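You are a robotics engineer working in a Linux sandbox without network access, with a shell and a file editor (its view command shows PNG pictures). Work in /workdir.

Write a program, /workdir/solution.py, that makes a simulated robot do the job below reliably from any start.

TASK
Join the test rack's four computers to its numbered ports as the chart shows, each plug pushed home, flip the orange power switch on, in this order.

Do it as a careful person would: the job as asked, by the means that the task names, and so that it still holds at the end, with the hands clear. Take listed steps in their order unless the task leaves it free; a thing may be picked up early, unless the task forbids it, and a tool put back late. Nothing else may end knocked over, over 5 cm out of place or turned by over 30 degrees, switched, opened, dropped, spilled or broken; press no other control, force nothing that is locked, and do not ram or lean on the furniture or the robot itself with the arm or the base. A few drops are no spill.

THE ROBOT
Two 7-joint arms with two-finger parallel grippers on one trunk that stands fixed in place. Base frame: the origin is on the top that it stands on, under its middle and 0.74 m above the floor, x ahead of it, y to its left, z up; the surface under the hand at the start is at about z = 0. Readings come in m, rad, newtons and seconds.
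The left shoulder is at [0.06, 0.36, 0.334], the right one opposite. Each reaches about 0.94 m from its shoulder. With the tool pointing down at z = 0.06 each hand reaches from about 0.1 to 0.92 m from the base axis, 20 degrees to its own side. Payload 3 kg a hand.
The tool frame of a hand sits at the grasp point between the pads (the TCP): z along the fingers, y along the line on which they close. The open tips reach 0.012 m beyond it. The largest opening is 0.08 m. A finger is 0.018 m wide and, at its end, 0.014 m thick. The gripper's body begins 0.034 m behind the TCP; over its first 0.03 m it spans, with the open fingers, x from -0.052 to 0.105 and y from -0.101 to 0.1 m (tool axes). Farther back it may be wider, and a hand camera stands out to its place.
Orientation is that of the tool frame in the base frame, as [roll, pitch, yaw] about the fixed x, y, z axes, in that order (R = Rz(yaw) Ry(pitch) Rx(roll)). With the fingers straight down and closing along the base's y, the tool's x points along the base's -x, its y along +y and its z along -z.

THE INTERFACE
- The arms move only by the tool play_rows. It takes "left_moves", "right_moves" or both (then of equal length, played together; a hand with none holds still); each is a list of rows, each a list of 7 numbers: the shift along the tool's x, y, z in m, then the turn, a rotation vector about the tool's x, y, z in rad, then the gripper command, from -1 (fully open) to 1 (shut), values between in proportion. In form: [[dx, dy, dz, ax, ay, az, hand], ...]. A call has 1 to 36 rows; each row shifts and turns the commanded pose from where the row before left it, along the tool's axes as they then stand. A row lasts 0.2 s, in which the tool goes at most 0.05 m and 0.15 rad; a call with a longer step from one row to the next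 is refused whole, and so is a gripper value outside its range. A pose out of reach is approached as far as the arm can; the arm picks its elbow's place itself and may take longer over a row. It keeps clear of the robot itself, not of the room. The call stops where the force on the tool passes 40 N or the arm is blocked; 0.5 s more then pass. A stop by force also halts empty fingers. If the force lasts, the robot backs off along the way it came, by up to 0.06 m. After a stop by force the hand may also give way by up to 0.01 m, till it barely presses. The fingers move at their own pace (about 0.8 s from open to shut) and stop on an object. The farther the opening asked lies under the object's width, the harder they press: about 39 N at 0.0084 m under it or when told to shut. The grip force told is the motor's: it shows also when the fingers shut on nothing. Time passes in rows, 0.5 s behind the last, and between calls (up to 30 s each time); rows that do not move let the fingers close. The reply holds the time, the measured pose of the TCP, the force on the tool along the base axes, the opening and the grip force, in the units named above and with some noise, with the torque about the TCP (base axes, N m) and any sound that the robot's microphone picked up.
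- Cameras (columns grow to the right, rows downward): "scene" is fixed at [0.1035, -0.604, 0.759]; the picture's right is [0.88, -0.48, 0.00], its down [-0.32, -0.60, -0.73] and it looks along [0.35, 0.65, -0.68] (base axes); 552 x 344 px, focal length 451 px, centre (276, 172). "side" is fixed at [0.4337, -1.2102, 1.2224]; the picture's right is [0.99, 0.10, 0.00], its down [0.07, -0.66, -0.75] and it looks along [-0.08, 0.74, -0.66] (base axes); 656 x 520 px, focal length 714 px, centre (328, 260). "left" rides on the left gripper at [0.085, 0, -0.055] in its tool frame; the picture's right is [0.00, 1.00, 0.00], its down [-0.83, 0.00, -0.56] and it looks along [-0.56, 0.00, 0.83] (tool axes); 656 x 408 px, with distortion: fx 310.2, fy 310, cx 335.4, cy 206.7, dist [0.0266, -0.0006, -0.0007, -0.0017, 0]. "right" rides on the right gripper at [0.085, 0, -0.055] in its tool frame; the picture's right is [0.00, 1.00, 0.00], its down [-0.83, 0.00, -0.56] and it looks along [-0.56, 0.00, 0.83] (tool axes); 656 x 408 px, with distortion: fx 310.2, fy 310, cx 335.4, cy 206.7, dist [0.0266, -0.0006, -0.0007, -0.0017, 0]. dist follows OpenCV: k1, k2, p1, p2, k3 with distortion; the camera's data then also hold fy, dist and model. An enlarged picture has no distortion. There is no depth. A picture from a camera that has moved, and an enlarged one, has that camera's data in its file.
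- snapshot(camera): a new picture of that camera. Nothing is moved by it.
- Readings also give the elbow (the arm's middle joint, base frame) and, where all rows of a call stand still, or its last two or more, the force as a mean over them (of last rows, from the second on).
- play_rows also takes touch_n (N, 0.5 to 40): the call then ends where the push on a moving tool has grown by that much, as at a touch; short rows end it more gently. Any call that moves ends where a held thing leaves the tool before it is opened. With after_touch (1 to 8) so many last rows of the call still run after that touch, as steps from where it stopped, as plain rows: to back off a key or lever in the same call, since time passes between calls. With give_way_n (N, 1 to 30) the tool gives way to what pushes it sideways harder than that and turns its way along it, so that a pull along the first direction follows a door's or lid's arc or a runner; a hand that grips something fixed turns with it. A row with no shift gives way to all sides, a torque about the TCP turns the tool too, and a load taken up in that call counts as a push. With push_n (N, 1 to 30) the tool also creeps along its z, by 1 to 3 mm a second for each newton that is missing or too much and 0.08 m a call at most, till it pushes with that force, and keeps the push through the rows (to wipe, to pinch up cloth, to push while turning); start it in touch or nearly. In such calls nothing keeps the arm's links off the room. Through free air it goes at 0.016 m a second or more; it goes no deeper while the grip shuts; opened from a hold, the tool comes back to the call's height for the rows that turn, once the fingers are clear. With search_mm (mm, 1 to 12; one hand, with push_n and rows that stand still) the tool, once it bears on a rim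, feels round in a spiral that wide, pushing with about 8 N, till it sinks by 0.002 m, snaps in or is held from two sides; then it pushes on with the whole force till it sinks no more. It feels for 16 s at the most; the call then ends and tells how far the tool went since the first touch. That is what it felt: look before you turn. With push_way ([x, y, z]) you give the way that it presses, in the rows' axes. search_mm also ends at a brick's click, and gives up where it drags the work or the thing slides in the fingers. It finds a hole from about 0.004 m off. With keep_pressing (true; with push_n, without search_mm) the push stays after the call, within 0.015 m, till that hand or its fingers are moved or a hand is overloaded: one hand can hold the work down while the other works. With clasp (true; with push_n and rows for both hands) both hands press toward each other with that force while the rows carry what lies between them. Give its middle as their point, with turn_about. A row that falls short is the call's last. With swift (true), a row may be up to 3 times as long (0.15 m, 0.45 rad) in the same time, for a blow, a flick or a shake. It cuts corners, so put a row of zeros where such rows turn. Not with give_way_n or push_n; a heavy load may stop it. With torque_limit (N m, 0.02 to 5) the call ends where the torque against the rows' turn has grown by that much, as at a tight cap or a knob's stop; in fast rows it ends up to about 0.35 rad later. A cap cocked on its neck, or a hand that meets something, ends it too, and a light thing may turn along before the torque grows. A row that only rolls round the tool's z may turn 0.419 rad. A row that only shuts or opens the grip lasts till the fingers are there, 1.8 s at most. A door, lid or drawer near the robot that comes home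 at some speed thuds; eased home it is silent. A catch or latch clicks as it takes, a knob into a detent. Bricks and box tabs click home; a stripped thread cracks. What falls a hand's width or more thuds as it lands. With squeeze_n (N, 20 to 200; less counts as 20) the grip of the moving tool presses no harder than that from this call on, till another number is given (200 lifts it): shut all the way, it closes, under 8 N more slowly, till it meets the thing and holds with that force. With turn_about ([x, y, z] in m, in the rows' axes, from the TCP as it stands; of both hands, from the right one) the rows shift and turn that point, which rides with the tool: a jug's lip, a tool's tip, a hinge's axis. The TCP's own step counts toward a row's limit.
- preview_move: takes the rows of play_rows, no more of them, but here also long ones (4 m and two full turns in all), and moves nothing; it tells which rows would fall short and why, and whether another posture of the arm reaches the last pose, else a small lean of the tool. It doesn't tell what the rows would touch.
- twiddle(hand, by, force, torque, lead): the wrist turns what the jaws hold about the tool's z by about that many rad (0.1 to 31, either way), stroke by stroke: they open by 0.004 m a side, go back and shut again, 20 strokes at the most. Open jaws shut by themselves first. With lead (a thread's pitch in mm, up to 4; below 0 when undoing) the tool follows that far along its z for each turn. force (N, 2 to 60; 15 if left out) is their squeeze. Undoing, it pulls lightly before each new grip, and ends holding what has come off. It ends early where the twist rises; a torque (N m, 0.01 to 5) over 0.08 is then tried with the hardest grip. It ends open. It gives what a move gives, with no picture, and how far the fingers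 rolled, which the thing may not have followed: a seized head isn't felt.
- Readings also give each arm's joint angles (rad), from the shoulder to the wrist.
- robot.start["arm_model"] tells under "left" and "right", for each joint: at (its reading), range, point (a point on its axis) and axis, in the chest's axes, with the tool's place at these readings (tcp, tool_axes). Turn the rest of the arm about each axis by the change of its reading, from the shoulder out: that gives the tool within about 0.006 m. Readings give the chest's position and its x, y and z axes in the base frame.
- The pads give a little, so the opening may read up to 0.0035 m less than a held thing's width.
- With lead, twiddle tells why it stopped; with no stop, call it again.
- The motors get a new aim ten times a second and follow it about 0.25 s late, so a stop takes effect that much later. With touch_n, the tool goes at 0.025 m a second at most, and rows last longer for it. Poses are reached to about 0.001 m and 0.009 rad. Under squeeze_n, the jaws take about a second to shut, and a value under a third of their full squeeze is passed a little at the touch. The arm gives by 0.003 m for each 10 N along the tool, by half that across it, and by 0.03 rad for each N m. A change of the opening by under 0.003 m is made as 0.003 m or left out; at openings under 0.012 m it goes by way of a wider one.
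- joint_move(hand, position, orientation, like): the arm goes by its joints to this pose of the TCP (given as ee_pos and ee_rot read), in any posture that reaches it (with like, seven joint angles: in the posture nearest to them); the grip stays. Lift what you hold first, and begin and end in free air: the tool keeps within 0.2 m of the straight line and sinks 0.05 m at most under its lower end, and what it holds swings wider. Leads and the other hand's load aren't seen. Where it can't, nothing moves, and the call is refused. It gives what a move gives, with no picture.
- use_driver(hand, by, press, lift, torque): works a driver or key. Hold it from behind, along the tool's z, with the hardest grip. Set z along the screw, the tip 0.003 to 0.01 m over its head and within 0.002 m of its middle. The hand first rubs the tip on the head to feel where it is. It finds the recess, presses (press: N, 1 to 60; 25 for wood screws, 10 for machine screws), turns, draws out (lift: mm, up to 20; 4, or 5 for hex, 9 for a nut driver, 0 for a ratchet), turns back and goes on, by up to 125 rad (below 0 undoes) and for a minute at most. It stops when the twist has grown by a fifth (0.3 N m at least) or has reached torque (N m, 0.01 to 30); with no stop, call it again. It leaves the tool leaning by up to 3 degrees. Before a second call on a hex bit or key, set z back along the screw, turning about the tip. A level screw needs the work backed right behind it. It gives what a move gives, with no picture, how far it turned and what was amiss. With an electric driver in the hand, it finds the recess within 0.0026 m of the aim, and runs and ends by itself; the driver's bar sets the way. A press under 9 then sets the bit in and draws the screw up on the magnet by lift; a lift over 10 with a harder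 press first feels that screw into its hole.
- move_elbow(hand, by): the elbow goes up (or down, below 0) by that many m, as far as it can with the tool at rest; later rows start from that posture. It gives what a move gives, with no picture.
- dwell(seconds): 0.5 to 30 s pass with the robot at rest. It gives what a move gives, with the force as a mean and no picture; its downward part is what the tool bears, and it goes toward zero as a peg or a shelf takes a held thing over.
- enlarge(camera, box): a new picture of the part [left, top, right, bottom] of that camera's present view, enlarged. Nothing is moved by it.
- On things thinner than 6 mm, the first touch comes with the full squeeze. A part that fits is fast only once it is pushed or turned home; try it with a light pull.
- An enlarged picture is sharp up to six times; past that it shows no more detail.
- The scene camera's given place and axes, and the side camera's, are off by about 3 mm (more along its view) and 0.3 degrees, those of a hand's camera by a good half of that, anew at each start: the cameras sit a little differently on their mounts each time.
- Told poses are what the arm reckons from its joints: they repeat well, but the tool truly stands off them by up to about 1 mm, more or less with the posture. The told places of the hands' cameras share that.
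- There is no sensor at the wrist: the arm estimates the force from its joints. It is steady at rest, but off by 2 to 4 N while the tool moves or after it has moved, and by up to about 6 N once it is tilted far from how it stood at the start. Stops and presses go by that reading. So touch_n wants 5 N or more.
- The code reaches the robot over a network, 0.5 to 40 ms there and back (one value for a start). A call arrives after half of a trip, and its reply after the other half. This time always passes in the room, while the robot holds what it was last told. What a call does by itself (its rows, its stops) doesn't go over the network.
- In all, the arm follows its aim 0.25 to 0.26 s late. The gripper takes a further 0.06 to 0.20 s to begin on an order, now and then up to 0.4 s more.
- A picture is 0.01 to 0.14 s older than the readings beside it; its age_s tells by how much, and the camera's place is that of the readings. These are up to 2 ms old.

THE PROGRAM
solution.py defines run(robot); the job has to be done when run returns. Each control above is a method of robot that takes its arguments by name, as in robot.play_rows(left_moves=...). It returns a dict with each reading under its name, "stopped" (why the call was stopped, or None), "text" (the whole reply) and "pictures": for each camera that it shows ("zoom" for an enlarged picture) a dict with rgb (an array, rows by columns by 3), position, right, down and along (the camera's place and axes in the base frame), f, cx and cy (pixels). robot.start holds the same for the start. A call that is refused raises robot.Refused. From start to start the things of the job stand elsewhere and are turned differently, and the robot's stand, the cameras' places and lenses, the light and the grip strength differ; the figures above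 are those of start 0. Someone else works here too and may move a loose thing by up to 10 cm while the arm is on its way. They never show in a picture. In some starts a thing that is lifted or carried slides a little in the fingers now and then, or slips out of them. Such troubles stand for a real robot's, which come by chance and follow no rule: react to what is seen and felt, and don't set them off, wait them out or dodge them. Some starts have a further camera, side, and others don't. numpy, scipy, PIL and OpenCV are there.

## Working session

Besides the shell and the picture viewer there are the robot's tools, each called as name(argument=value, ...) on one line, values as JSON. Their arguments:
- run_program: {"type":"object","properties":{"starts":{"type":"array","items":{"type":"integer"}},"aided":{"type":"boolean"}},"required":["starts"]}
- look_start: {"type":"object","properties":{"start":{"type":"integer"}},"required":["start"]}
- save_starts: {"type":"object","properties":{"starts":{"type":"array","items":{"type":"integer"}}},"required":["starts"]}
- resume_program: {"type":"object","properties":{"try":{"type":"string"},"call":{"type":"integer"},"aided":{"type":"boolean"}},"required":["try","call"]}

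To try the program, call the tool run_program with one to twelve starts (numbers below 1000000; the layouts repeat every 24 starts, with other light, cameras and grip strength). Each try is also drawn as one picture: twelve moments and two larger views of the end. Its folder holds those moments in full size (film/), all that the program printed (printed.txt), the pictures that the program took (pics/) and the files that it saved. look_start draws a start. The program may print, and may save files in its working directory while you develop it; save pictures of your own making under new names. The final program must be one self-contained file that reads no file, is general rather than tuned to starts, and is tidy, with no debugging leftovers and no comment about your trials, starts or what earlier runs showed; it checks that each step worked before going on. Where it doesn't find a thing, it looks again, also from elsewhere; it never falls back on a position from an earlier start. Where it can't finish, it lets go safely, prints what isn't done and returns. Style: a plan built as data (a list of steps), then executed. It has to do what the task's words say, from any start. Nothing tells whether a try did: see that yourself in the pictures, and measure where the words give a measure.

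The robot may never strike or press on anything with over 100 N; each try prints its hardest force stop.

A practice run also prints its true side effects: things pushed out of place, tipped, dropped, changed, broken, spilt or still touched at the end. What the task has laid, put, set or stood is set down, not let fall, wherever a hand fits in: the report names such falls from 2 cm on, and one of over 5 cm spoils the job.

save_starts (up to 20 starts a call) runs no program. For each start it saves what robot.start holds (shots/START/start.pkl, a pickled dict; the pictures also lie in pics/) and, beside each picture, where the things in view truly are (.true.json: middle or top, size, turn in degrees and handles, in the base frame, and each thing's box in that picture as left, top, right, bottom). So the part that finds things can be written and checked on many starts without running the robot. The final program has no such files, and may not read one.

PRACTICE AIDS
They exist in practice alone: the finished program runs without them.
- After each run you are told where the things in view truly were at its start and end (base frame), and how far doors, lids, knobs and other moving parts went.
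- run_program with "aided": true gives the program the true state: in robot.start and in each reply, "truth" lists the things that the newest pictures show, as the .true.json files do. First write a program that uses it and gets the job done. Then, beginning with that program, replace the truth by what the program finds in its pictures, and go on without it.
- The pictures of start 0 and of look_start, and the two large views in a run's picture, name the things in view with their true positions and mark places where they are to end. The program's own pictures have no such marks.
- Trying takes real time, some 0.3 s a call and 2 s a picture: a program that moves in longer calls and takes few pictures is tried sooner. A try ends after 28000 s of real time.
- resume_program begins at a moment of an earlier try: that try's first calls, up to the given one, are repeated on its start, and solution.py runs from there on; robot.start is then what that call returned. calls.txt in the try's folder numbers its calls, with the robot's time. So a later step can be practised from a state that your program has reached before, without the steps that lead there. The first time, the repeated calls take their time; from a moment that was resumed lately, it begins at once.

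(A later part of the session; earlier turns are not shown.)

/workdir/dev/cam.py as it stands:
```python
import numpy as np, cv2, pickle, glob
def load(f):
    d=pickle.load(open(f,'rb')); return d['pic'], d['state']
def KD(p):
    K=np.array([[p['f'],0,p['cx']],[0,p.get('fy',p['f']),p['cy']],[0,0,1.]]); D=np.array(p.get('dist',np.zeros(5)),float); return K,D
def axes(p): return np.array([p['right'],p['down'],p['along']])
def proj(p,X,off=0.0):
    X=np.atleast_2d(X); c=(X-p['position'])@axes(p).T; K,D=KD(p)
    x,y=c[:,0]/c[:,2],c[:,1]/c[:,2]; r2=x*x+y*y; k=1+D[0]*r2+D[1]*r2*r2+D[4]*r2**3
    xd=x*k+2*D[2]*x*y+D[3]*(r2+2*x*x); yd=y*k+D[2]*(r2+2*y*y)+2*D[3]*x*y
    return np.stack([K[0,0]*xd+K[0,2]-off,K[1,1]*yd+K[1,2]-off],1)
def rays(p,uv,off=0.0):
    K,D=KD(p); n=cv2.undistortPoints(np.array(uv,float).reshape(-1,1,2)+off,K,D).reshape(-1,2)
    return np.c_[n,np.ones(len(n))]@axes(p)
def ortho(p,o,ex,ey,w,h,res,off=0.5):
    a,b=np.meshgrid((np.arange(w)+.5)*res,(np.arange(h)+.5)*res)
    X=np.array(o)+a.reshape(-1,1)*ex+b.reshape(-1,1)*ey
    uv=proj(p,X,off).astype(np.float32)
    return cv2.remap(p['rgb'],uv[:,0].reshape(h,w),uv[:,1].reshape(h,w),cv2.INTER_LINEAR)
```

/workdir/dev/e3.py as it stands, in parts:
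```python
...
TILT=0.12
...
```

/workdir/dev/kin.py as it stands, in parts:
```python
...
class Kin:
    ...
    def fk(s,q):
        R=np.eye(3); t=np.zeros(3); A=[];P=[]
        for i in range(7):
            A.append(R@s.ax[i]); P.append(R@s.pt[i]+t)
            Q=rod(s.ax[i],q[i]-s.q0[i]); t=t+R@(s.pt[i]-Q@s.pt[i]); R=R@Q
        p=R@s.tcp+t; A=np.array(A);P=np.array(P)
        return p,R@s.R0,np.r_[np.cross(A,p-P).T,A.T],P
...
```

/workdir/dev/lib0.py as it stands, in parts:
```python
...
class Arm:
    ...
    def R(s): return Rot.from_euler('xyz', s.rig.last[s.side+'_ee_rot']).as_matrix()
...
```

View /workdir/tmp/a.png

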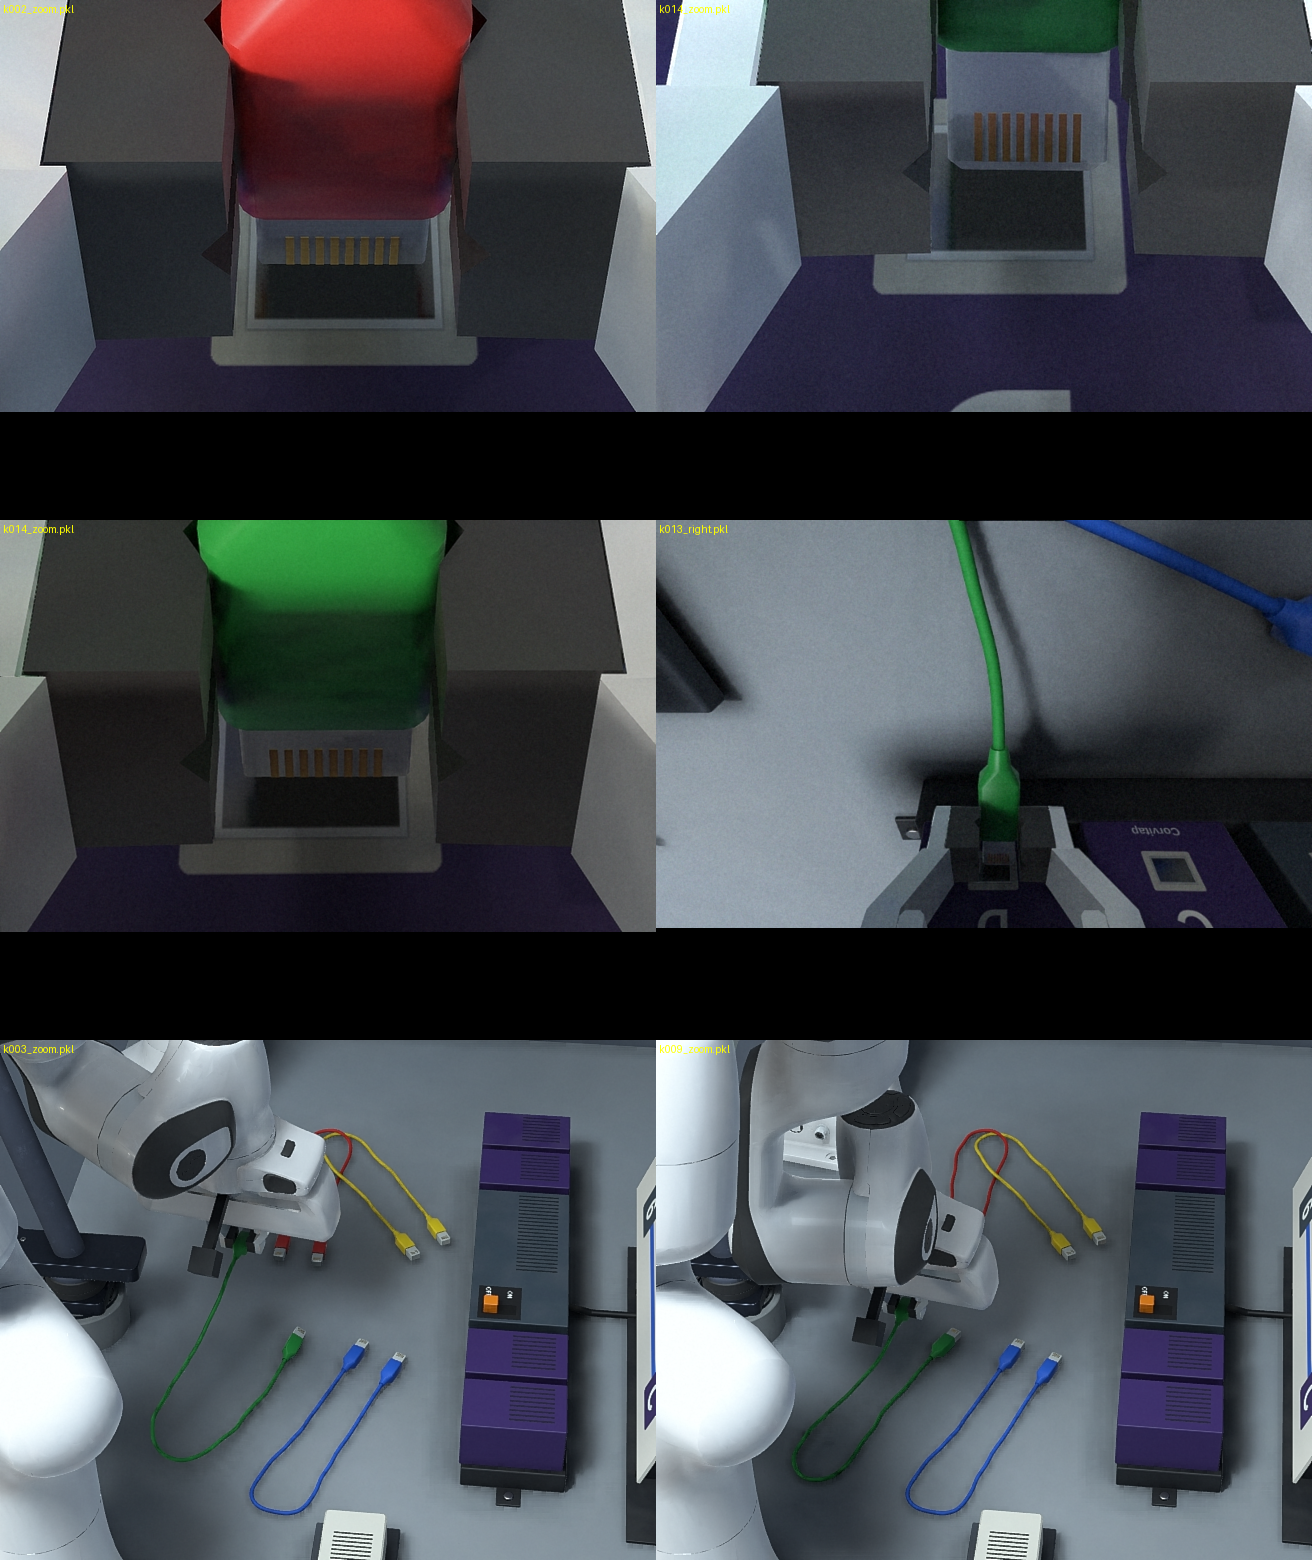

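```bash
cd /workdir/dev; python3 -c "
from cam import *
from PIL import Image
out=[]
for k in (0,5,9,13):
  s=pickle.load(open(f'../shots/{k}/start.pkl','rb'))
  row=[]
  for c in ('left','right'):
    im=s['pictures'][c]['rgb'][258:408,110:560]; row.append(cv2.resize(im,None,fx=1.6,fy=1.6,interpolation=cv2.INTER_CUBIC))
  out.append(np.hstack(row))
Image.fromarray(np.vstack(out)).save('../tmp/a.png')
for k in range(0,24,4):
  s=pickle.load(open(f'../shots/{k}/start.pkl','rb'))
  for c in ('left','right'):
    p=s['pictures'][c]; print(k,c,p['rgb'].shape,p['f'],p['cx'],p['cy'],p.get('dist'))
"
```

```text
0 left (408, 656, 3) 310.2 335.4 206.7 [ 0.0266 -0.0006 -0.0007 -0.0017  0.    ]
0 right (408, 656, 3) 310.2 335.4 206.7 [ 0.0266 -0.0006 -0.0007 -0.0017  0.    ]
4 left (408, 656, 3) 310.2 335.4 206.7 [ 0.0266 -0.0006 -0.0007 -0.0017  0.    ]
4 right (408, 656, 3) 310.2 335.4 206.7 [ 0.0266 -0.0006 -0.0007 -0.0017  0.    ]
8 left (408, 656, 3) 310.2 335.4 206.7 [ 0.0266 -0.0006 -0.0007 -0.0017  0.    ]
8 right (408, 656, 3) 310.2 335.4 206.7 [ 0.0266 -0.0006 -0.0007 -0.0017  0.    ]
12 left (408, 656, 3) 310.2 335.4 206.7 [ 0.0266 -0.0006 -0.0007 -0.0017  0.    ]
12 right (408, 656, 3) 310.2 335.4 206.7 [ 0.0266 -0.0006 -0.0007 -0.0017  0.    ]
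16 left (408, 656, 3) 310.2 335.4 206.7 [ 0.0266 -0.0006 -0.0007 -0.0017  0.    ]
16 right (408, 656, 3) 310.2 335.4 206.7 [ 0.0266 -0.0006 -0.0007 -0.0017  0.    ]
20 left (408, 656, 3) 310.2 335.4 206.7 [ 0.0266 -0.0006 -0.0007 -0.0017  0.    ]
20 right (408, 656, 3) 310.2 335.4 206.7 [ 0.0266 -0.0006 -0.0007 -0.0017  0.    ]
```

View /workdir/tmp/a.png

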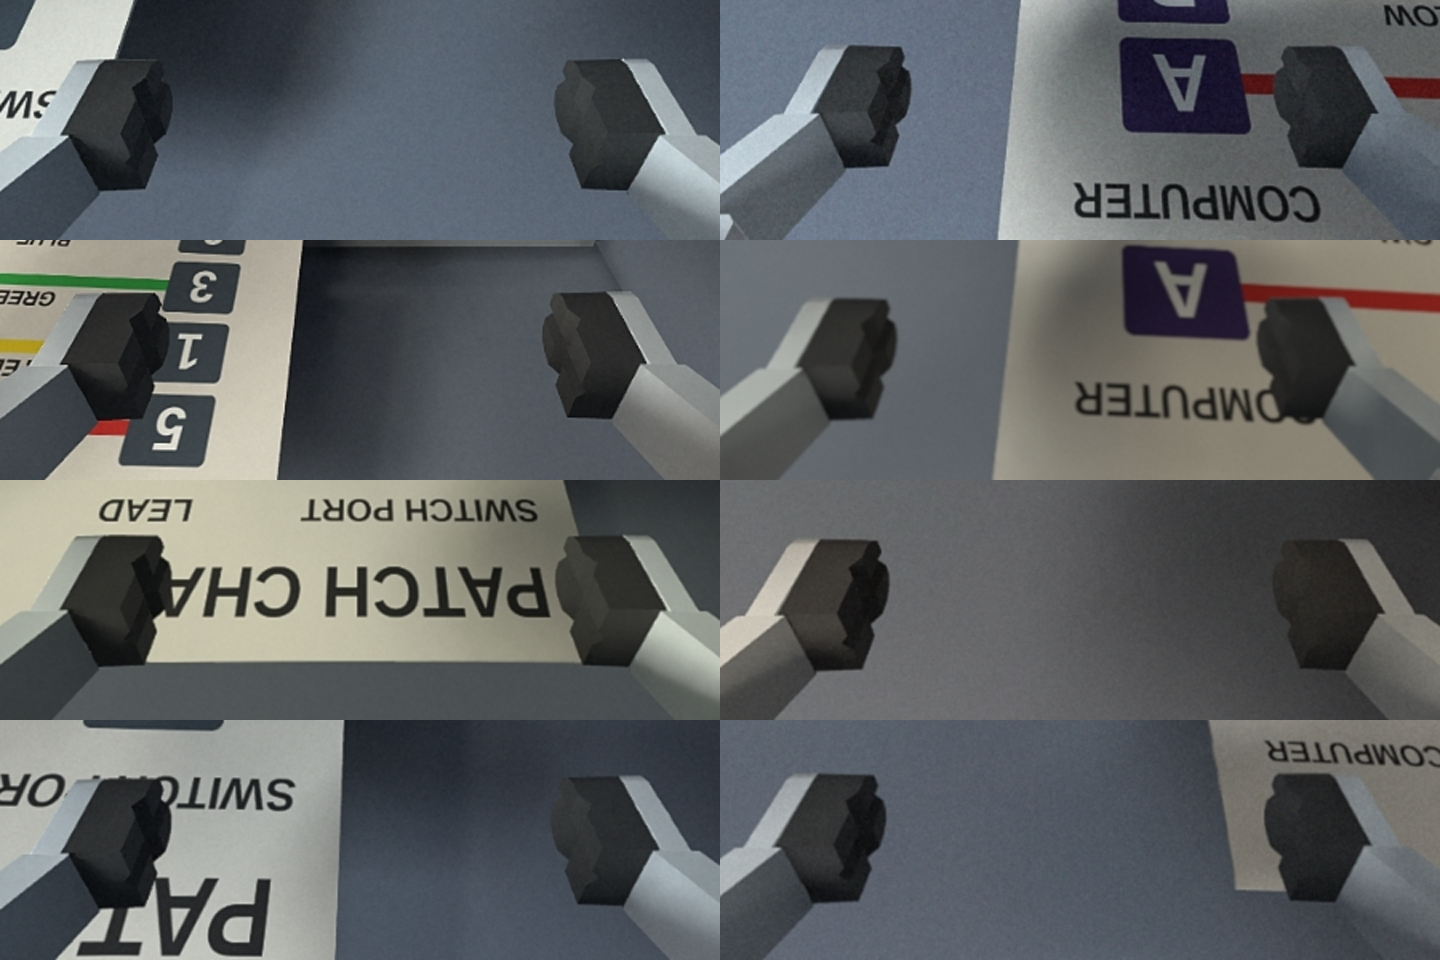

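```bash
cd /workdir/dev; cat > f1.py <<'E'
from cam import *
from PIL import Image
P=[]
for k in range(24):
  s=pickle.load(open(f'../shots/{k}/start.pkl','rb'))
  for c in ('left','right'): P.append(s['pictures'][c])
def feat(p):
    g=np.log(p['rgb'].astype(np.float32).mean(2)+8); g=cv2.GaussianBlur(g,(0,0),0.8)
    return np.dstack([np.tanh(cv2.Sobel(g,-1,1,0)*1.5),np.tanh(cv2.Sobel(g,-1,0,1)*1.5)])
F=[feat(p) for p in P]
out=[];SH=[]
for (x0,x1) in ((125,225),(450,555)):
    y0,y1=285,388
    T=F[11][y0:y1,x0:x1]
    for it in range(3):
        sh=[];acc=[];ims=[]
        for f,p in zip(F,P):
            m=cv2.matchTemplate(f[y0-20:y1+20,x0-25:x1+25],T,cv2.TM_CCORR); _,v,_,(i,j)=cv2.minMaxLoc(m)
            di=.5*(m[j,i-1]-m[j,i+1])/(m[j,i-1]-2*m[j,i]+m[j,i+1]); dj=.5*(m[j-1,i]-m[j+1,i])/(m[j-1,i]-2*m[j,i]+m[j+1,i]) if 0<j<40 else 0
            sh.append((i+di-25,j+dj-20))
        sh=np.array(sh); sh-=sh.mean(0)
        for f,p,d in zip(F,P,sh):
            acc.append(cv2.warpAffine(f,np.float32([[1,0,-d[0]-x0],[0,1,-d[1]-y0]]),(x1-x0,y1-y0)))
            S=7; ims.append(cv2.warpAffine(p['rgb'],np.float32([[S,0,(-d[0]-x0)*S],[0,S,(-d[1]-y0)*S]]),((x1-x0)*S,(y1-y0)*S),flags=cv2.INTER_CUBIC))
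        T=np.median(acc,0).astype(np.float32)
    print(sh.std(0),abs(sh).max(0)); SH.append(sh)
    im=(255*(np.median(ims,0)/255)**0.6).astype(np.uint8).copy()
    for u in range((x0+9)//10*10,x1,10):
        cv2.putText(im,str(u),((u-x0)*S-12,12),0,0.4,(255,255,0))
        for v in range(290,y1,10): cv2.circle(im,((u-x0)*S,(v-y0)*S),1,(255,0,0),-1)
    for v in range(290,y1,10): cv2.putText(im,str(v),(0,(v-y0)*S+4),0,0.4,(255,255,0))
    out.append(im)
Image.fromarray(np.hstack(out)).save('../tmp/a.png')
d=SH[1]-SH[0]; print('diff',d.std(0)); np.save('../tmp/sh.npy',np.array(SH))
print(np.round(SH[0][:8],1),np.round(SH[1][:8],1))
E
python3 f1.py
```

```text
[5.816735 4.346949] [17.871027  9.776351]
[4.587542  4.3754916] [11.52068  9.43031]
diff [8.047037  0.6334311]
[[-0.3  2.1]
 [16.5 -9.8]
 [ 8.9 -5.5]
 [-2.4  1.7]
 [-4.4  0.9]
 [ 6.7  3.7]
 [-7.4  8.8]
 [-4.4  1. ]] [[ 5.8  2.4]
 [ 1.8 -9.4]
 [ 2.  -5.9]
 [ 0.2  1.2]
 [ 3.   1.9]
 [-7.8  4.9]
 [ 0.2  7.9]
 [-0.8  1.6]]
```

View /workdir/tmp/a.png

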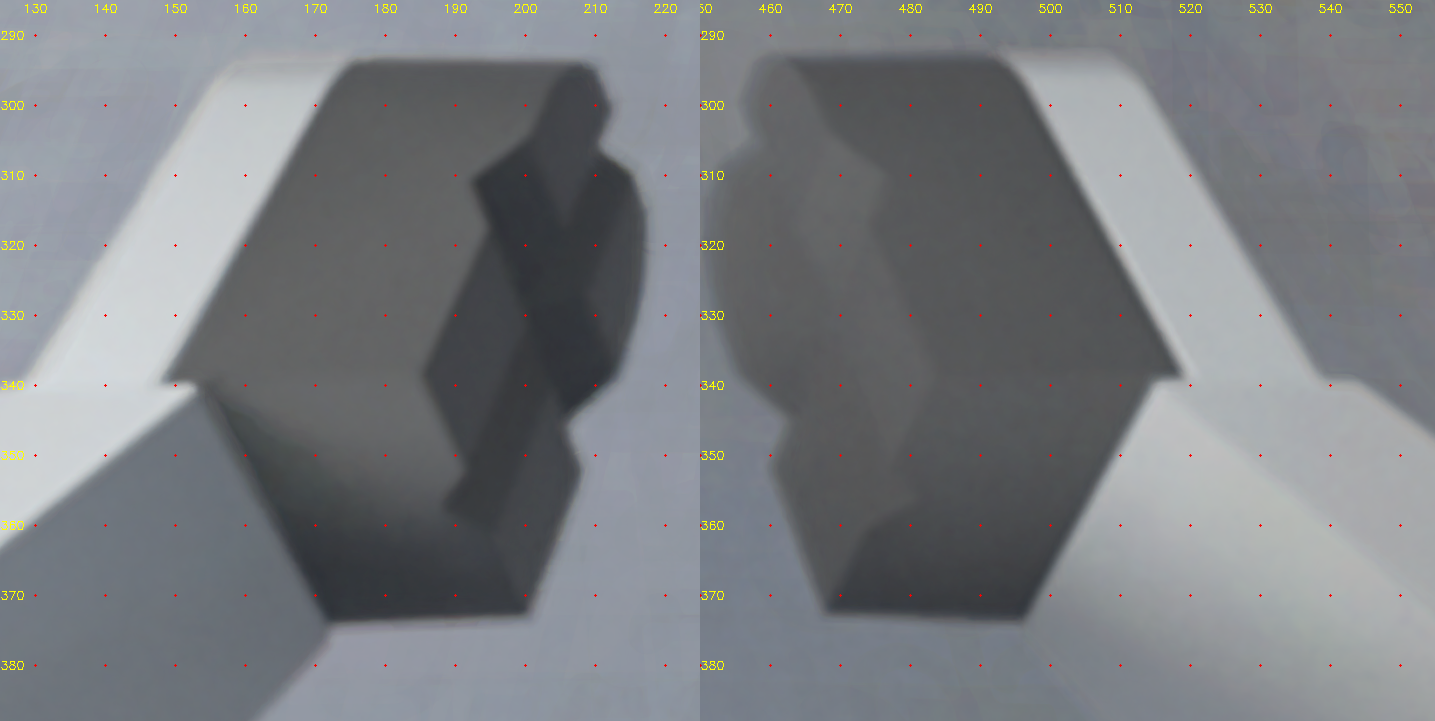

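```bash
cd /workdir/dev; python3 -c "
from cam import *
from scipy.spatial.transform import Rotation as Rot
s=pickle.load(open('../shots/0/start.pkl','rb'))
C=[];A=[]
for k in range(24):
  s=pickle.load(open(f'../shots/{k}/start.pkl','rb'))
  for c in ('left','right'):
    p=s['pictures'][c]; R=Rot.from_euler('xyz',s[c+'_ee_rot']).as_matrix()
    C.append(R.T@(p['position']-np.array(s[c+'_ee_pos']))); A.append(axes(p)@R)
print(np.mean(C,0),np.std(C,0),np.mean(A,0).round(4),np.std(A,0).max()); print({k:type(v) for k,v in p.items()})
q=dict(p); q['position']=np.mean(C,0); q['right'],q['down'],q['along']=np.mean(A,0)
for n,uv,x in [('A',(174.5,293.3),.0088),('A',(493,293.0),.0088),('B',(148.3,339.5),.0088),('B',(519.3,338.8),.0088),('C',(153.5,340),.0088),('C',(514.7,339.5),.0088),('G',(185.5,338.6),.0088),('G',(483,339),.0088),('H',(208.5,294),.0088),('H',(460,293),.0088),('D',(171.8,373.8),-.0088),('D',(496.3,373.7),-.0088),('E',(200.7,372.7),-.0088),('E',(468,372.5),-.0088),('F',(208,352),-.0088),('F',(460,351.5),-.0088),('W',(158,293),.0088),('W',(509,292),.0088),('V',(129,340),.0088),('V',(538.5,339),.0088)]:
    d=rays(q,[uv],0.5)[0]; X=q['position']+d*(x-q['position'][0])/d[0]; print(n,np.round(X*1e3,2))
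"
```

```text
[ 8.50040519e-02 -9.55427364e-05 -5.46349859e-02] [0.00082366 0.00083082 0.00022957] [[-0.000e+00  1.000e+00  1.000e-04]
 [-8.268e-01  1.000e-04 -5.626e-01]
 [-5.626e-01 -1.000e-04  8.268e-01]] 0.001205994079659715
{'position': <class 'numpy.ndarray'>, 'right': <class 'numpy.ndarray'>, 'down': <class 'numpy.ndarray'>, 'along': <class 'numpy.ndarray'>, 'f': <class 'float'>, 'cx': <class 'float'>, 'cy': <class 'float'>, 'fy': <class 'float'>, 'dist': <class 'numpy.ndarray'>, 'model': <class 'str'>, 'age_s': <class 'float'>, 'rgb': <class 'numpy.ndarray'>}
A [  8.8  -49.25   9.79]
A [ 8.8  48.62  9.79]
B [  8.8  -49.48  -5.54]
B [ 8.8  49.06 -5.48]
C [  8.8  -48.05  -5.7 ]
C [ 8.8  47.75 -5.7 ]
G [  8.8  -39.83  -5.4 ]
G [ 8.8  39.43 -5.64]
H [  8.8  -38.83   9.43]
H [ 8.8  38.51  9.73]
D [ -8.8  -48.44  -5.35]
D [-8.8  48.01 -5.48]
E [ -8.8  -40.05  -5.14]
E [-8.8  39.74 -5.22]
F [ -8.8  -40.11   1.28]
F [-8.8  39.58  1.32]
W [  8.8  -54.3    9.95]
W [ 8.8  53.69 10.22]
V [  8.8  -54.43  -5.6 ]
V [ 8.8  54.09 -5.48]
```

```bash
cd /workdir/dev; python3 -c "
from kin import *
from cam import *
s=pickle.load(open('../shots/14/start.pkl','rb')); K=Kin(s,'right')
a=np.array([0.46,0.35,0.48,2.,0.3,1.18,0.77]); b=np.array([1.53,0.55,-0.53,2.16,-0.6,0.32,1.65])
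for t in np.arange(0.5,1.01,0.1): print(round(t,1),K.fk(a+(b-a)*t)[0].round(3))
print(K.fk([2.22,0.82,-1.05,2.52,0.3,-0.01,1.1])[3].round(2))
for r in ('010_start1','012_start14'):
 for f in sorted(glob.glob(f'../runs/{r}/k*.pkl'))[:16:2]:
  p,s=load(f)
  for c in ('left','right'):
    R=Rot.from_euler('xyz',s[c+'_ee_rot']).as_matrix(); t=R.T@(p['position']-np.array(s[c+'_ee_pos']))
    if np.linalg.norm(t)<0.12: print(f[8:],c,(t*1e3).round(2),(axes(p)@R)[[0,2]].round(4).ravel())
"
```

```text
0.5 [0.386 0.094 0.099]
0.6 [0.394 0.098 0.091]
0.7 [0.399 0.105 0.087]
0.8 [0.402 0.113 0.086]
0.9 [0.401 0.123 0.088]
1.0 [0.396 0.135 0.092]
[[ 0.06 -0.36  0.33]
 [ 0.06 -0.36  0.33]
 [-0.08 -0.18  0.55]
 [-0.04 -0.11  0.52]
 [ 0.22 -0.03  0.23]
 [ 0.22 -0.03  0.23]
 [ 0.32  0.05  0.18]]
010_start1/k000_top.pkl left [ 8.528e+01  7.000e-02 -5.492e+01] [-2.000e-04  1.000e+00 -1.200e-03 -5.636e-01  9.000e-04  8.261e-01]
010_start1/k002_zoom.pkl left [ 8.506e+01 -4.000e-02 -5.478e+01] [-2.400e-03  1.000e+00  4.000e-04 -5.625e-01 -1.600e-03  8.269e-01]
010_start1/k004_left.pkl left [ 8.506e+01  3.000e-02 -5.478e+01] [-1.800e-03  1.000e+00 -4.000e-04 -5.624e-01 -8.000e-04  8.269e-01]
010_start1/k006_top.pkl left [ 8.501e+01 -2.000e-02 -5.469e+01] [-3.000e-04  1.000e+00 -9.000e-04 -5.633e-01  6.000e-04  8.263e-01]
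010_start1/k008_top.pkl left [ 84.87  -0.15 -55.02] [ 6.000e-04  9.999e-01 -2.000e-04 -5.622e-01  5.000e-04  8.270e-01]
010_start1/k010_top.pkl left [ 84.93   0.19 -54.75] [-7.000e-04  1.000e+00 -5.000e-04 -5.632e-01  0.000e+00  8.263e-01]
010_start1/k012_top.pkl right [ 85.99  -0.56 -54.3 ] [-1.100e-03  1.000e+00 -7.000e-04 -5.631e-01 -1.000e-04  8.264e-01]
010_start1/k014_zoom.pkl right [ 8.639e+01  1.000e-02 -5.489e+01] [-2.400e-03  1.000e+00  2.000e-04 -5.633e-01 -1.600e-03  8.263e-01]
012_start14/k000_top.pkl right [ 83.94  -1.1  -55.38] [ 4.000e-04  1.000e+00  6.000e-04 -5.632e-01 -4.000e-04  8.263e-01]
012_start14/k002_drag.pkl right [ 84.26  -0.9  -54.02] [ 9.000e-04  1.000e+00 -3.000e-04 -5.643e-01  8.000e-04  8.257e-01]
012_start14/k004_top.pkl right [ 83.93  -0.84 -55.4 ] [ 3.000e-04  1.000e+00  4.000e-04 -5.638e-01 -2.000e-04  8.259e-01]
012_start14/k006_drag.pkl right [ 84.61  -0.58 -54.32] [ 3.000e-04  1.000e+00  1.700e-03 -5.628e-01 -1.100e-03  8.266e-01]
012_start14/k008_press.pkl right [ 84.45  -0.75 -54.23] [ 5.000e-04  1.000e+00  1.200e-03 -5.629e-01 -6.000e-04  8.266e-01]
012_start14/k010_drag.pkl right [ 84.19  -0.95 -54.01] [ 1.200e-03  1.000e+00  1.100e-03 -5.641e-01 -2.000e-04  8.257e-01]
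```

```bash
mkdir -p /workdir/src; cd /workdir/src; cat > a_head.py <<'E'
"""Patch a test rack's computers to its ports as the chart shows, then switch it on."""
from dataclasses import dataclass

import cv2
import numpy as np
from scipy.optimize import least_squares, linear_sum_assignment, minimize
from scipy.spatial.transform import Rotation

UP = np.array([0.0, 0.0, 1.0])

# The rack: jacks along its face (left is positive), their height and their frame.
JACK_SIDEWAYS = np.array([215, 146, 80, 48, 16, -16, -48, -80, -146, -215]) * 1e-3
COMPUTER_JACKS = (0, 1, 8, 9)
PORT_JACKS = (2, 3, 4, 5, 6, 7)
JACK_HEIGHT = 0.048
FRAME_OUTER = (0.0095, 0.0075)
FRAME_INNER = (0.0063, 0.0043)
RACK_TOP = 0.084
RACK_HALF_LENGTH = 0.25

# A plug, measured from its middle: nose ahead, boot, taper and cable behind.
NOSE_TIP = 0.0235
BOOT_FRONT = 0.0105
BOOT_REAR = -0.0105
TAPER_END = -0.0175
PLUG_TAIL = -0.0235
PLUG_WIDTH = 0.014
PLUG_HEIGHT = 0.012

# The hand, in tool axes.
FINGER_HALF_WIDTH = 0.009
FINGER_THICKNESS = 0.0145
FINGER_TIP = 0.012
HAND_PROBES = np.array([[0, 0.02, 0.012], [0, -0.02, 0.012], [0, 0.101, -0.034],
                        [0, -0.101, -0.034], [0.1, 0, -0.05], [-0.052, 0, -0.047]])


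class Trouble(Exception):
    """A step did not go as planned; the caller may try another way."""


def turn(vector):
    return cv2.Rodrigues(np.asarray(vector, float))[0]


def turn_between(first, second):
    """Rotation vector, in base axes, that takes one orientation to another."""
    return Rotation.from_matrix(second @ first.T).as_rotvec()


def tool_axes(heading, tilt=0.0, roll=0.0):
    """Fingers down, camera behind; tilt leans the fingers ahead, roll lifts the left side."""
    return turn([0, 0, heading]) @ turn([roll, 0, 0]) @ turn([0, -tilt, 0]) @ np.diag([-1.0, 1, -1])


def level(angle):
    return np.array([np.cos(angle), np.sin(angle), 0.0])


def wrapped(angle):
    return (angle + np.pi) % (2 * np.pi) - np.pi


def peak_offset(before, peak, after):
    """Place of a sampled maximum between its neighbours."""
    bend = before - 2 * peak + after
    return 0.5 * (before - after) / bend if bend < 0 else 0.0


E
cat > b_arm.py <<'E'
class Linkage:
    """Kinematics of one arm, and the choice of a roomy posture for a pose."""

    def __init__(self, start, side):
        model = start["arm_model"][side]
        chest, origin = np.array(start["chest axes"]).T, np.array(start["chest position"])
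        self.rest = np.array(model["at"])
        self.axes = np.array(model["axis"]) @ chest.T
        self.axes /= np.linalg.norm(self.axes, axis=1)[:, None]
        self.points = np.array(model["point"]) @ chest.T + origin
        self.tcp = chest @ model["tcp"] + origin
        self.tool = Rotation.from_matrix(chest @ np.array(model["tool_axes"]).T).as_matrix()
        self.low, self.high = np.array(model["range"]).T
        self.sign = 1 if side == "left" else -1
        self.shoulder = self.points[0]

    def forward(self, joints):
        """Place and axes of the tool, the Jacobian, and a point on each joint."""
        axes, points = np.empty((7, 3)), np.empty((7, 3))
        spin, shift = np.eye(3), np.zeros(3)
        for i in range(7):
            axes[i], points[i] = spin @ self.axes[i], spin @ self.points[i] + shift
            spin = spin @ turn(self.axes[i] * (joints[i] - self.rest[i]))
            shift = points[i] - spin @ self.points[i]
        place = spin @ self.tcp + shift
        jacobian = np.vstack([np.cross(axes, place - points).T, 0.3 * axes.T])
        return place, spin @ self.tool, jacobian, points

    def solve(self, joints, place, axes, fixed=None):
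        for _ in range(25):
            now, now_axes, jacobian, _ = self.forward(joints)
            error = np.r_[place - now, 0.3 * turn_between(now_axes, axes)]
            if np.linalg.norm(error) < 3e-4:
                return joints
            if fixed is not None:
                jacobian[:, fixed] = 0
            step = jacobian.T @ np.linalg.solve(jacobian @ jacobian.T + 1e-5 * np.eye(6), error)
            joints = np.clip(joints + step * min(1, 0.5 / abs(step).max()), self.low, self.high)
        return None

    def awkwardness(self, joints):
        """Grows near joint ends, singular postures, the mast, the arm's base and the sides."""
        place, axes, jacobian, points = self.forward(joints)
        margin = np.minimum(joints - self.low, self.high - joints)
        share = np.linspace(0, 1, 6)[:, None]
        links = np.vstack([points[3] + share * (points[4] - points[3]), points[2], points[6]])
        hand = place + HAND_PROBES @ axes.T
        mast = np.hypot(*links[:, :2].T).min()
        base = min(np.hypot(*(links[4:6] - self.shoulder)[:, :2].T).min() - 0.06,
                   np.hypot(*(hand - self.shoulder)[:, :2].T).min())
        outward = (self.sign * links[:, 1]).max() - abs(self.shoulder[1])
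        crowding = np.maximum(0, [0.16 - mast, 0.14 - base, outward - 0.03])
        return (np.sum(0.05 / (margin + 0.01)) + 0.1 * joints[4] ** 2 + 0.3 * joints[2] ** 2
                + 0.004 / np.linalg.svd(jacobian, compute_uv=False)[-1] + 1000 * crowding @ crowding)

    def postures(self, place, axes, near=None):
        """(cost, joints) of the postures that reach a pose, the best first."""
        reach = np.arctan2(*(place - self.shoulder)[1::-1])
        heading = np.arctan2(-axes[1, 0], -axes[0, 0])
        found = []
        for wrist in np.linspace(-2.4, 2.4, 17):
            last = wrapped(self.sign * (heading - reach) - wrist + 0.8) - 0.8
            seed = np.clip([-self.sign * reach, 0.3, 0, 2.5, wrist, 0.3, last], self.low, self.high)
            joints = self.solve(seed, place, axes, fixed=4)
            if joints is not None:
                away = 0 if near is None else 0.05 * np.sum((joints - near) ** 2)
                found.append((self.awkwardness(joints) + away, joints))
        return sorted(found, key=lambda item: item[0])


class Arm:
    """Moves and pictures of one hand; keeps track of the pose that it was last told."""

    def __init__(self, robot, readings, side):
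        self.robot, self.readings, self.side = robot, readings, side
        self.linkage = Linkage(robot.start, side)
        self.grip = -1.0
        self.aim_at_present_pose()
        picture = robot.start["pictures"][side]
        self.lens = picture
        self.camera_place = self.axes.T @ (picture["position"] - self.place)
        self.camera_axes = np.array([picture[k] for k in ("right", "down", "along")]) @ self.axes

    @property
    def place(self):
        return np.array(self.readings[self.side + "_ee_pos"])

    @property
    def axes(self):
        return Rotation.from_euler("xyz", self.readings[self.side + "_ee_rot"]).as_matrix()

    @property
    def joints(self):
        return np.array(self.readings[self.side + "_joint angles"])

    @property
    def force(self):
        return np.array(self.readings[self.side + "_contact_force"])

    @property
    def opening(self):
        return self.readings[self.side + "_width"]

    def aim_at_present_pose(self):
        self.aim, self.aim_axes = self.place, self.axes

    def call(self, control, **arguments):
        try:
            reply = getattr(self.robot, control)(**arguments)
        except self.robot.Refused as refusal:
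            raise Trouble(f"{control} was refused: {refusal}") from None
        self.readings.update(reply)
        return reply

    def play(self, rows, **options):
        reply = self.call("play_rows", **{self.side + "_moves": rows}, **options)
        short = "out of reach" in reply["text"]
        if reply["stopped"] or short or "push_n" in options:
            self.aim_at_present_pose()
        if short:
            raise Trouble("a move fell short")
        return reply

    def line(self, place, axes=None, step=0.02, **options):
        """Straight move of the tool; returns the reply."""
        axes = self.aim_axes if axes is None else axes
        shift, spin = place - self.aim, self.aim_axes.T @ turn_between(self.aim_axes, axes)
        count = int(np.ceil(max(np.linalg.norm(shift) / step, np.linalg.norm(spin) / 0.08, 1)))
        count = min(count, 36)
        rows = [[*((self.aim_axes @ turn(spin * i / count)).T @ shift / count).tolist(),
                 *(spin / count).tolist(), self.grip] for i in range(count)]
        self.aim, self.aim_axes = np.array(place), axes
        return self.play(rows, **options)

    def rest(self, rows=1, **options):
        return self.play([[0.0] * 6 + [self.grip]] * rows, **options)

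    def set_opening(self, width):
        grip = float(1 - width / 0.04)
        if grip != self.grip:
            self.grip = grip
            self.rest()

    def travel(self, place, axes, slack=0.04):
        """Move by the joints into a roomy posture, keeping the hand near the straight way."""
        for _, joints in self.linkage.postures(place, axes, self.joints)[:4]:
            stations = self.stations(self.joints, joints, slack)
            if stations is None:
                continue
            goals = [self.linkage.forward(station)[:2] for station in stations[:-1]]
            try:
                for station, goal in zip(stations, goals + [(place, axes)]):
                    reply = self.joint_move(station, *goal)
                    if reply["stopped"]:
                        break
            except Trouble:
                continue
            if reply["stopped"]:
                self.aim_at_present_pose()
                raise Trouble("the arm was stopped on its way")
            return
        raise Trouble("the arm finds no way to that pose")

    def joint_move(self, joints, place, axes):
        reply = self.call("joint_move", hand=self.side, position=place.tolist(), like=joints.tolist(),
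                          orientation=Rotation.from_matrix(axes).as_euler("xyz").tolist())
        self.aim, self.aim_axes = np.array(place), axes
        return reply

    def stations(self, first, last, slack, depth=0):
        """Postures through which joint moves neither swing wide nor sink; None if none are found."""
        place, axes = self.linkage.forward(first)[:2]
        end, end_axes = self.linkage.forward(last)[:2]
        spin = turn_between(axes, end_axes)
        strays = []
        for share in (0.25, 0.5, 0.75):
            real, real_axes = self.linkage.forward(first + share * (last - first))[:2]
            wanted = place + share * (end - place) + HAND_PROBES @ (turn(share * spin) @ axes).T
            strays.append(real + HAND_PROBES @ real_axes.T - wanted)
        strays = np.vstack(strays)
        if np.linalg.norm(strays, axis=1).max() < slack and -strays[:, 2].min() < 0.4 * slack:
            return [last]
        middle = self.linkage.solve((first + last) / 2, (place + end) / 2, turn(spin / 2) @ axes)
        if middle is None or depth == 4:
            return None
        before = self.stations(first, middle, slack, depth + 1)
        after = before and self.stations(middle, last, slack, depth + 1)
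        return after and before + after

    def view(self, picture):
        return View(picture, self.place + self.axes @ self.camera_place, self.camera_axes @ self.axes.T)

    def look(self):
        return self.view(self.call("snapshot", camera=self.side)["pictures"][self.side])

    def look_closer(self, point, width):
        """Enlarged picture, so many pixels wide, round a point of the room."""
        whole = self.view(self.lens)
        size = np.array(whole.rgb.shape[1::-1])
        half = size * width / size[0] / 2
        middle = np.clip(whole.pixels(point), half, size - half)
        box = [int(edge) for edge in (*(middle - half), *(middle + half))]
        return self.view(self.call("enlarge", camera=self.side, box=box)["pictures"]["zoom"])


E
cat > c_view.py <<'E'
class View:
    """A picture and the camera that took it."""

    def __init__(self, picture, place, axes):
        self.rgb, self.place, self.axes = picture["rgb"], place, axes
        self.focal = np.array([picture["f"], picture.get("fy", picture["f"])])
        self.centre = np.array([picture["cx"], picture["cy"]]) - 0.5
        self.distortion = np.array(picture.get("dist", np.zeros(5)), float)

    def pixels(self, points):
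        local = (np.asarray(points) - self.place) @ self.axes.T
        depth = np.maximum(local[..., 2], 1e-4)
        x, y = np.clip(local[..., 0] / depth, -3, 3), np.clip(local[..., 1] / depth, -3, 3)
        k1, k2, p1, p2, k3 = self.distortion
        square = x * x + y * y
        radial = 1 + square * (k1 + square * (k2 + square * k3))
        bent = np.stack([x * radial + 2 * p1 * x * y + p2 * (square + 2 * x * x),
                         y * radial + 2 * p2 * x * y + p1 * (square + 2 * y * y)], -1)
        return bent * self.focal + self.centre

    def ray(self, pixel):
        flat = ((np.asarray(pixel, float) - self.centre) / self.focal).reshape(1, 1, 2)
        return np.r_[cv2.undistortPoints(flat, np.eye(3), self.distortion).ravel(), 1] @ self.axes

    def on_plane(self, direction, point, normal):
        return self.place + direction * ((point - self.place) @ normal) / (direction @ normal)

    def shows(self, points, border=0):
        pixels = self.pixels(points)
        size = np.array(self.rgb.shape[1::-1]) - 1
        return np.all((pixels >= border) & (pixels <= size - border), axis=-1)

    def sample(self, image, points):
        return sample(image, self.pixels(points))

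    def flatten(self, image, middle, across, down, size, scale):
        """The image as it lies on a plane of the room: size in pixels, scale in m a pixel."""
        columns, rows = [(np.arange(n) - (n - 1) / 2) * scale for n in size]
        return self.sample(image, middle + columns[None, :, None] * across + rows[:, None, None] * down)


def sample(image, pixels):
    where = np.atleast_2d(pixels[..., 0]).astype(np.float32), np.atleast_2d(pixels[..., 1]).astype(np.float32)
    return cv2.remap(image, *where, cv2.INTER_LINEAR).reshape(pixels.shape[:-1] + image.shape[2:])


def log_brightness(rgb, blur=0.7):
    return cv2.GaussianBlur(np.log(rgb.astype(np.float32).mean(2) + 8), (0, 0), blur)


def best_match(scores):
    """Highest score of a map and its (column, row), between pixels; None on the map's rim."""
    _, best, _, (column, row) = cv2.minMaxLoc(scores)
    if not (0 < column < scores.shape[1] - 1 and 0 < row < scores.shape[0] - 1):
        return best, None
    return best, np.array([column + peak_offset(*scores[row, column - 1:column + 2]),
                           row + peak_offset(*scores[row - 1:row + 2, column])])


# Edges of a dark finger pad: tool x, distance out from its gripping face, tool z; in mm.
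PAD_EDGES = np.array([[[8.8, -1.1, 9.7], [8.8, 9.0, 9.8]], [[8.8, 9.0, 9.8], [8.8, 9.3, -5.5]],
                      [[8.8, 8.0, -5.7], [-8.8, 8.3, -5.4]], [[-8.8, 8.3, -5.4], [-8.8, 0, -5.2]],
                      [[-8.8, 0, -5.2], [-8.8, 0, 1.3]]]) * 1e-3


def calibrate(arm, picture, opening):
    """Find where the camera truly sits on the hand, from the open pads in its picture."""
    bright = log_brightness(picture["rgb"])
    share = np.linspace(0.12, 0.88, 12)[:, None]
    along = PAD_EDGES[:, 1:] - PAD_EDGES[:, :1]
    outline = (PAD_EDGES[:, :1] + share * along + [0, opening / 2, 0]).reshape(-1, 3)
    ahead = outline + 0.01 * np.repeat(along[:, 0], len(share), 0)
    shifts = np.stack(np.meshgrid(*[np.arange(-36.0, 37)] * 2), -1)

    def camera(change):
        return View(picture, arm.camera_place + change[:3], turn([0, 0, change[3]]) @ arm.camera_axes)

    change = np.zeros(4)
    for _ in range(3):
        view, seen = camera(change), []
        for side in (1, -1):
            pixels = view.pixels(outline * [1, side, 1])
            tangent = view.pixels(ahead * [1, side, 1]) - pixels
            outward = side * tangent[:, ::-1] * [1, -1] / np.linalg.norm(tangent, axis=1)[:, None]
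            contrast = sum(np.tanh(2 * (sample(bright, shifts + pixel + out) - sample(bright, shifts + pixel - out)))
                           for pixel, out in zip(pixels, outward)) / len(pixels)
            score, where = best_match(contrast.astype(np.float32))
            if where is None or score < 0.25:
                raise Trouble("the pads are not clear in the picture")
            seen.append(pixels.mean(0) + where + shifts[0, 0])
        change = least_squares(lambda c: np.ravel([camera(c).pixels(outline * [1, side, 1]).mean(0)
                                                   for side in (1, -1)]) - np.ravel(seen), change, x_scale=1e-3).x
    view = camera(change)
    arm.camera_place, arm.camera_axes = view.place, view.axes
    return change, score


E
cat > ../dev/t_cal.py <<'E'
import pickle,time
src=''.join(open('/workdir/src/'+f).read() for f in ('a_head.py','b_arm.py','c_view.py')); exec(src)
class Rb: pass
out=[]
for k in range(24):
    r=Rb(); r.start=pickle.load(open(f'/workdir/shots/{k}/start.pkl','rb'))
    for side in ('left','right'):
        a=Arm(r,dict(r.start),side); t=time.time()
        try: c,s=calibrate(a,r.start['pictures'][side],a.opening)
        except Trouble as e: print(k,side,e); continue
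        out.append(np.r_[a.camera_place*1e3,c[3]*1e3,s])
out=np.array(out); print(out.round(2)[:6],out.mean(0),out.std(0),out.min(0),out.max(0),time.time()-t)
sh=np.load('/workdir/tmp/sh.npy'); X=np.c_[sh[0],sh[1],np.ones(48)]
print('resid',(out[:,:3]-X@np.linalg.lstsq(X,out[:,:3],rcond=None)[0]).std(0))
E
python3 ../dev/t_cal.py
```

```text
[[ 84.03  -0.63 -53.29  -0.95   0.74]
 [ 86.09  -2.81 -58.79   1.66   0.86]
 [ 85.7   -1.49 -56.72  -0.31   0.87]
 [ 85.03   0.35 -53.94  -0.8    0.87]
 [ 83.66   0.2  -53.02   2.28   0.93]
 [ 89.82  -0.2  -56.07   6.45   0.78]] [ 8.50971088e+01  7.57089027e-02 -5.46410060e+01  6.58145792e-02
  8.48883453e-01] [1.60118407 0.96080252 1.76666344 2.33237596 0.06133186] [ 82.03375082  -2.81196895 -59.44547445  -5.01820709   0.63798624] [ 89.81573706   2.27666787 -51.76802288   6.45125619   0.95889175] 0.05223441123962402
resid [0.12781765 0.15937952 0.12117837]
```

```bash
cd /workdir/dev; cat > rec.py <<'E'
import pickle, sys
class Rec: n=0; quiet=False
def keep(view, arm, tag):
    pickle.dump({'rgb':view.rgb,'place':view.place,'axes':view.axes,'focal':view.focal,'centre':view.centre,'distortion':view.distortion,
                 'side':arm.side,'tcp':arm.place,'tool':arm.axes,'opening':arm.opening,'truth':arm.readings.get('truth')},open(f'v{Rec.n:03d}_{tag}.pkl','wb')); Rec.n+=1
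    return view
_call=Arm.call
def call(self,control,**kw):
    try: r=_call(self,control,**kw)
    except Trouble as e: print('  REFUSED',self.side[0],e,kw.get('position'),np.round(kw.get('like',0),2)); raise
    if control not in('snapshot','enlarge','preview_move'):
        ex=[l for l in r['text'].split('\n') if not l.startswith(('left_','right_','time','chest','left joints','right joints','stops so far','stopped'))]
        st=r['stopped'] or ''
        st='TOUCH' if 'as much as was asked' in st else st[:110]
        print(f"  {r['time']:.0f} {self.side[0]} {control[:5]}",' '.join('%.1f'%v for v in self.place*1e3),'F',' '.join('%.0f'%v for v in self.force),'w%.1f'%(self.opening*1e3),
              np.round(self.joints,1).tolist() if control=='joint_move' else '',st,*[e[:150] for e in ex])
    return r
Arm.call=call
def tplugs(arm,name=''):
    return sorted([t for t in arm.readings['truth'] if t['name'].endswith(name+' plug')],key=lambda t:-t['centre'][0])
def thead(t): return wrapped(np.radians(t['yaw']+90))
E
cat > e11.py <<'E'
def overview(A,fx,yc):
    A.travel(np.array([fx-0.1,yc,0.27]),tool_axes(0,-0.42)); A.set_opening(0.08); return keep(A.look(),A,'over')
def one(A,fx,yc,name,jack,off,tips,roll):
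    overview(A,fx,yc)
    T=[t for t in tplugs(A,name) if t['centre'][2]<0.03]
    if not T or T[0]['centre'][0]>fx-0.105: print('skip',name,T); return
    t=T[0]; h=thead(t); c=np.array(t['centre']); TILT=0.05
    p=c-0.004*level(h); p[2]=0.0125+tips
    Q=tool_axes(h,TILT,roll*np.sign(-h))
    A.travel(p+0.1*UP,Q); A.set_opening(0.026); keep(A.look(),A,'hover'); keep(A.look_closer(c,120),A,'hzoom')
    A.line(p+0.015*UP); A.line(p,step=0.004,touch_n=6); A.set_opening(0)
    A.line(p+0.03*UP)
    A.travel(np.array([p[0],p[1],0.07]),tool_axes(h,TILT),0.012)
    y=yc+JACK_SIDEWAYS[jack]; z=p[2]+0.042
    A.travel(np.array([fx-0.062,y,0.07]),tool_axes(0,TILT),0.012)
    A.line(np.array([fx-0.062,y,z])); A.rest()
    keep(A.look(),A,'held'); keep(A.look_closer(np.array([fx-0.02,y,0.053]),150),A,'nose')
    print([ (t['centre'],t['yaw'],t['tilt']) for t in tplugs(A,name) if t['centre'][2]>0.03])
    y+=off[0]; z+=off[1]
    A.line(np.array([fx-0.032,y,z]))
    r=A.line(np.array([fx-0.022,y,z]),step=0.002,touch_n=7)
    if r['stopped']:
        keep(A.look_closer(np.array([fx,y,0.051]),120),A,'blocked')
        r=A.rest(3,push_n=20,search_mm=4,push_way=(A.axes.T@[1,0,0]).tolist())
    else:
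        r=A.line(np.array([fx-0.007,y,z]),step=0.002,touch_n=25)
    A.rest(2); A.line(A.place); A.line(A.place-[0.002,0,0],step=0.001); A.rest(2); A.line(A.place)
    A.set_opening(0.019); A.line(A.place+0.03*UP); keep(A.look(),A,'done')
    print([ (t['centre'],t['yaw'],t['tilt']) for t in tplugs(A,name)])
    A.travel(A.place+[-0.02,0,0.06],A.axes,0.015)
def park(A): A.travel(np.array([0.38,0.37*A.linkage.sign,0.36]),tool_axes(0))
def run(robot):
    rd=dict(robot.start); L,R=Arm(robot,rd,'left'),Arm(robot,rd,'right')
    sw=[t for t in robot.start['truth'] if 'switch' in t['name']]
    for A in (L,R):
        print(calibrate(A,robot.start['pictures'][A.side],A.opening)); A.line(np.array([0.42,A.place[1],A.place[2]]),step=0.04)
    park(L)
    R.travel(np.array([0.36,0.05,0.45]),tool_axes(0,0.35)); keep(R.look(),R,'chart')
    keep(R.look_closer(np.array([0.63,0.06,0.23]),400),R,'chartz')
    R.travel(np.array([0.29,0.05,0.17]),tool_axes(0,0.25)); keep(R.look(),R,'rack')
    sw=(sw or [t for t in rd['truth'] if 'switch' in t['name']])[0]['centre']; fx=sw[0]-0.021; yc=sw[1]+0.0865
    R.travel(np.array([fx-0.125,yc,0.17]),tool_axes(0,0.25)); keep(R.look(),R,'rack')
    for u in (0.18,0,-0.18): keep(R.look_closer(np.array([fx,yc+u,0.058]),240),R,'label')
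    for A,name,j,off,tips,roll in [(R,'green',9,(0,0),0.003,0),(R,'green',4,(0.0025,0),0.005,0.12),(L,'red',0,(0,0),0.005,0),(L,'red',6,(0,0.0025),0.003,0.12)]:
        if j==0: park(R)
        try: one(A,fx,yc,name,j,off,tips,roll)
        except Trouble as e:
            print('TROUBLE',e); A.set_opening(0.02); A.line(A.place+0.03*UP)
    park(L)
    overview(R,fx,yc); y=sw[1]
    R.travel(np.array([fx-0.01,y,0.15]),tool_axes(0,0.0)); keep(R.look(),R,'switch'); R.set_opening(0)
    R.line(np.array([fx-0.003,y,0.0995])); R.line(np.array([fx+0.026,y,0.0995]),step=0.003,touch_n=12); R.rest(2)
    R.line(R.place+[-0.01,0,0.05]); R.set_opening(0.08); keep(R.look(),R,'switch')
E
cat ../src/a_head.py ../src/b_arm.py ../src/c_view.py rec.py e11.py > ../solution.py
```

```text
(no output)
```

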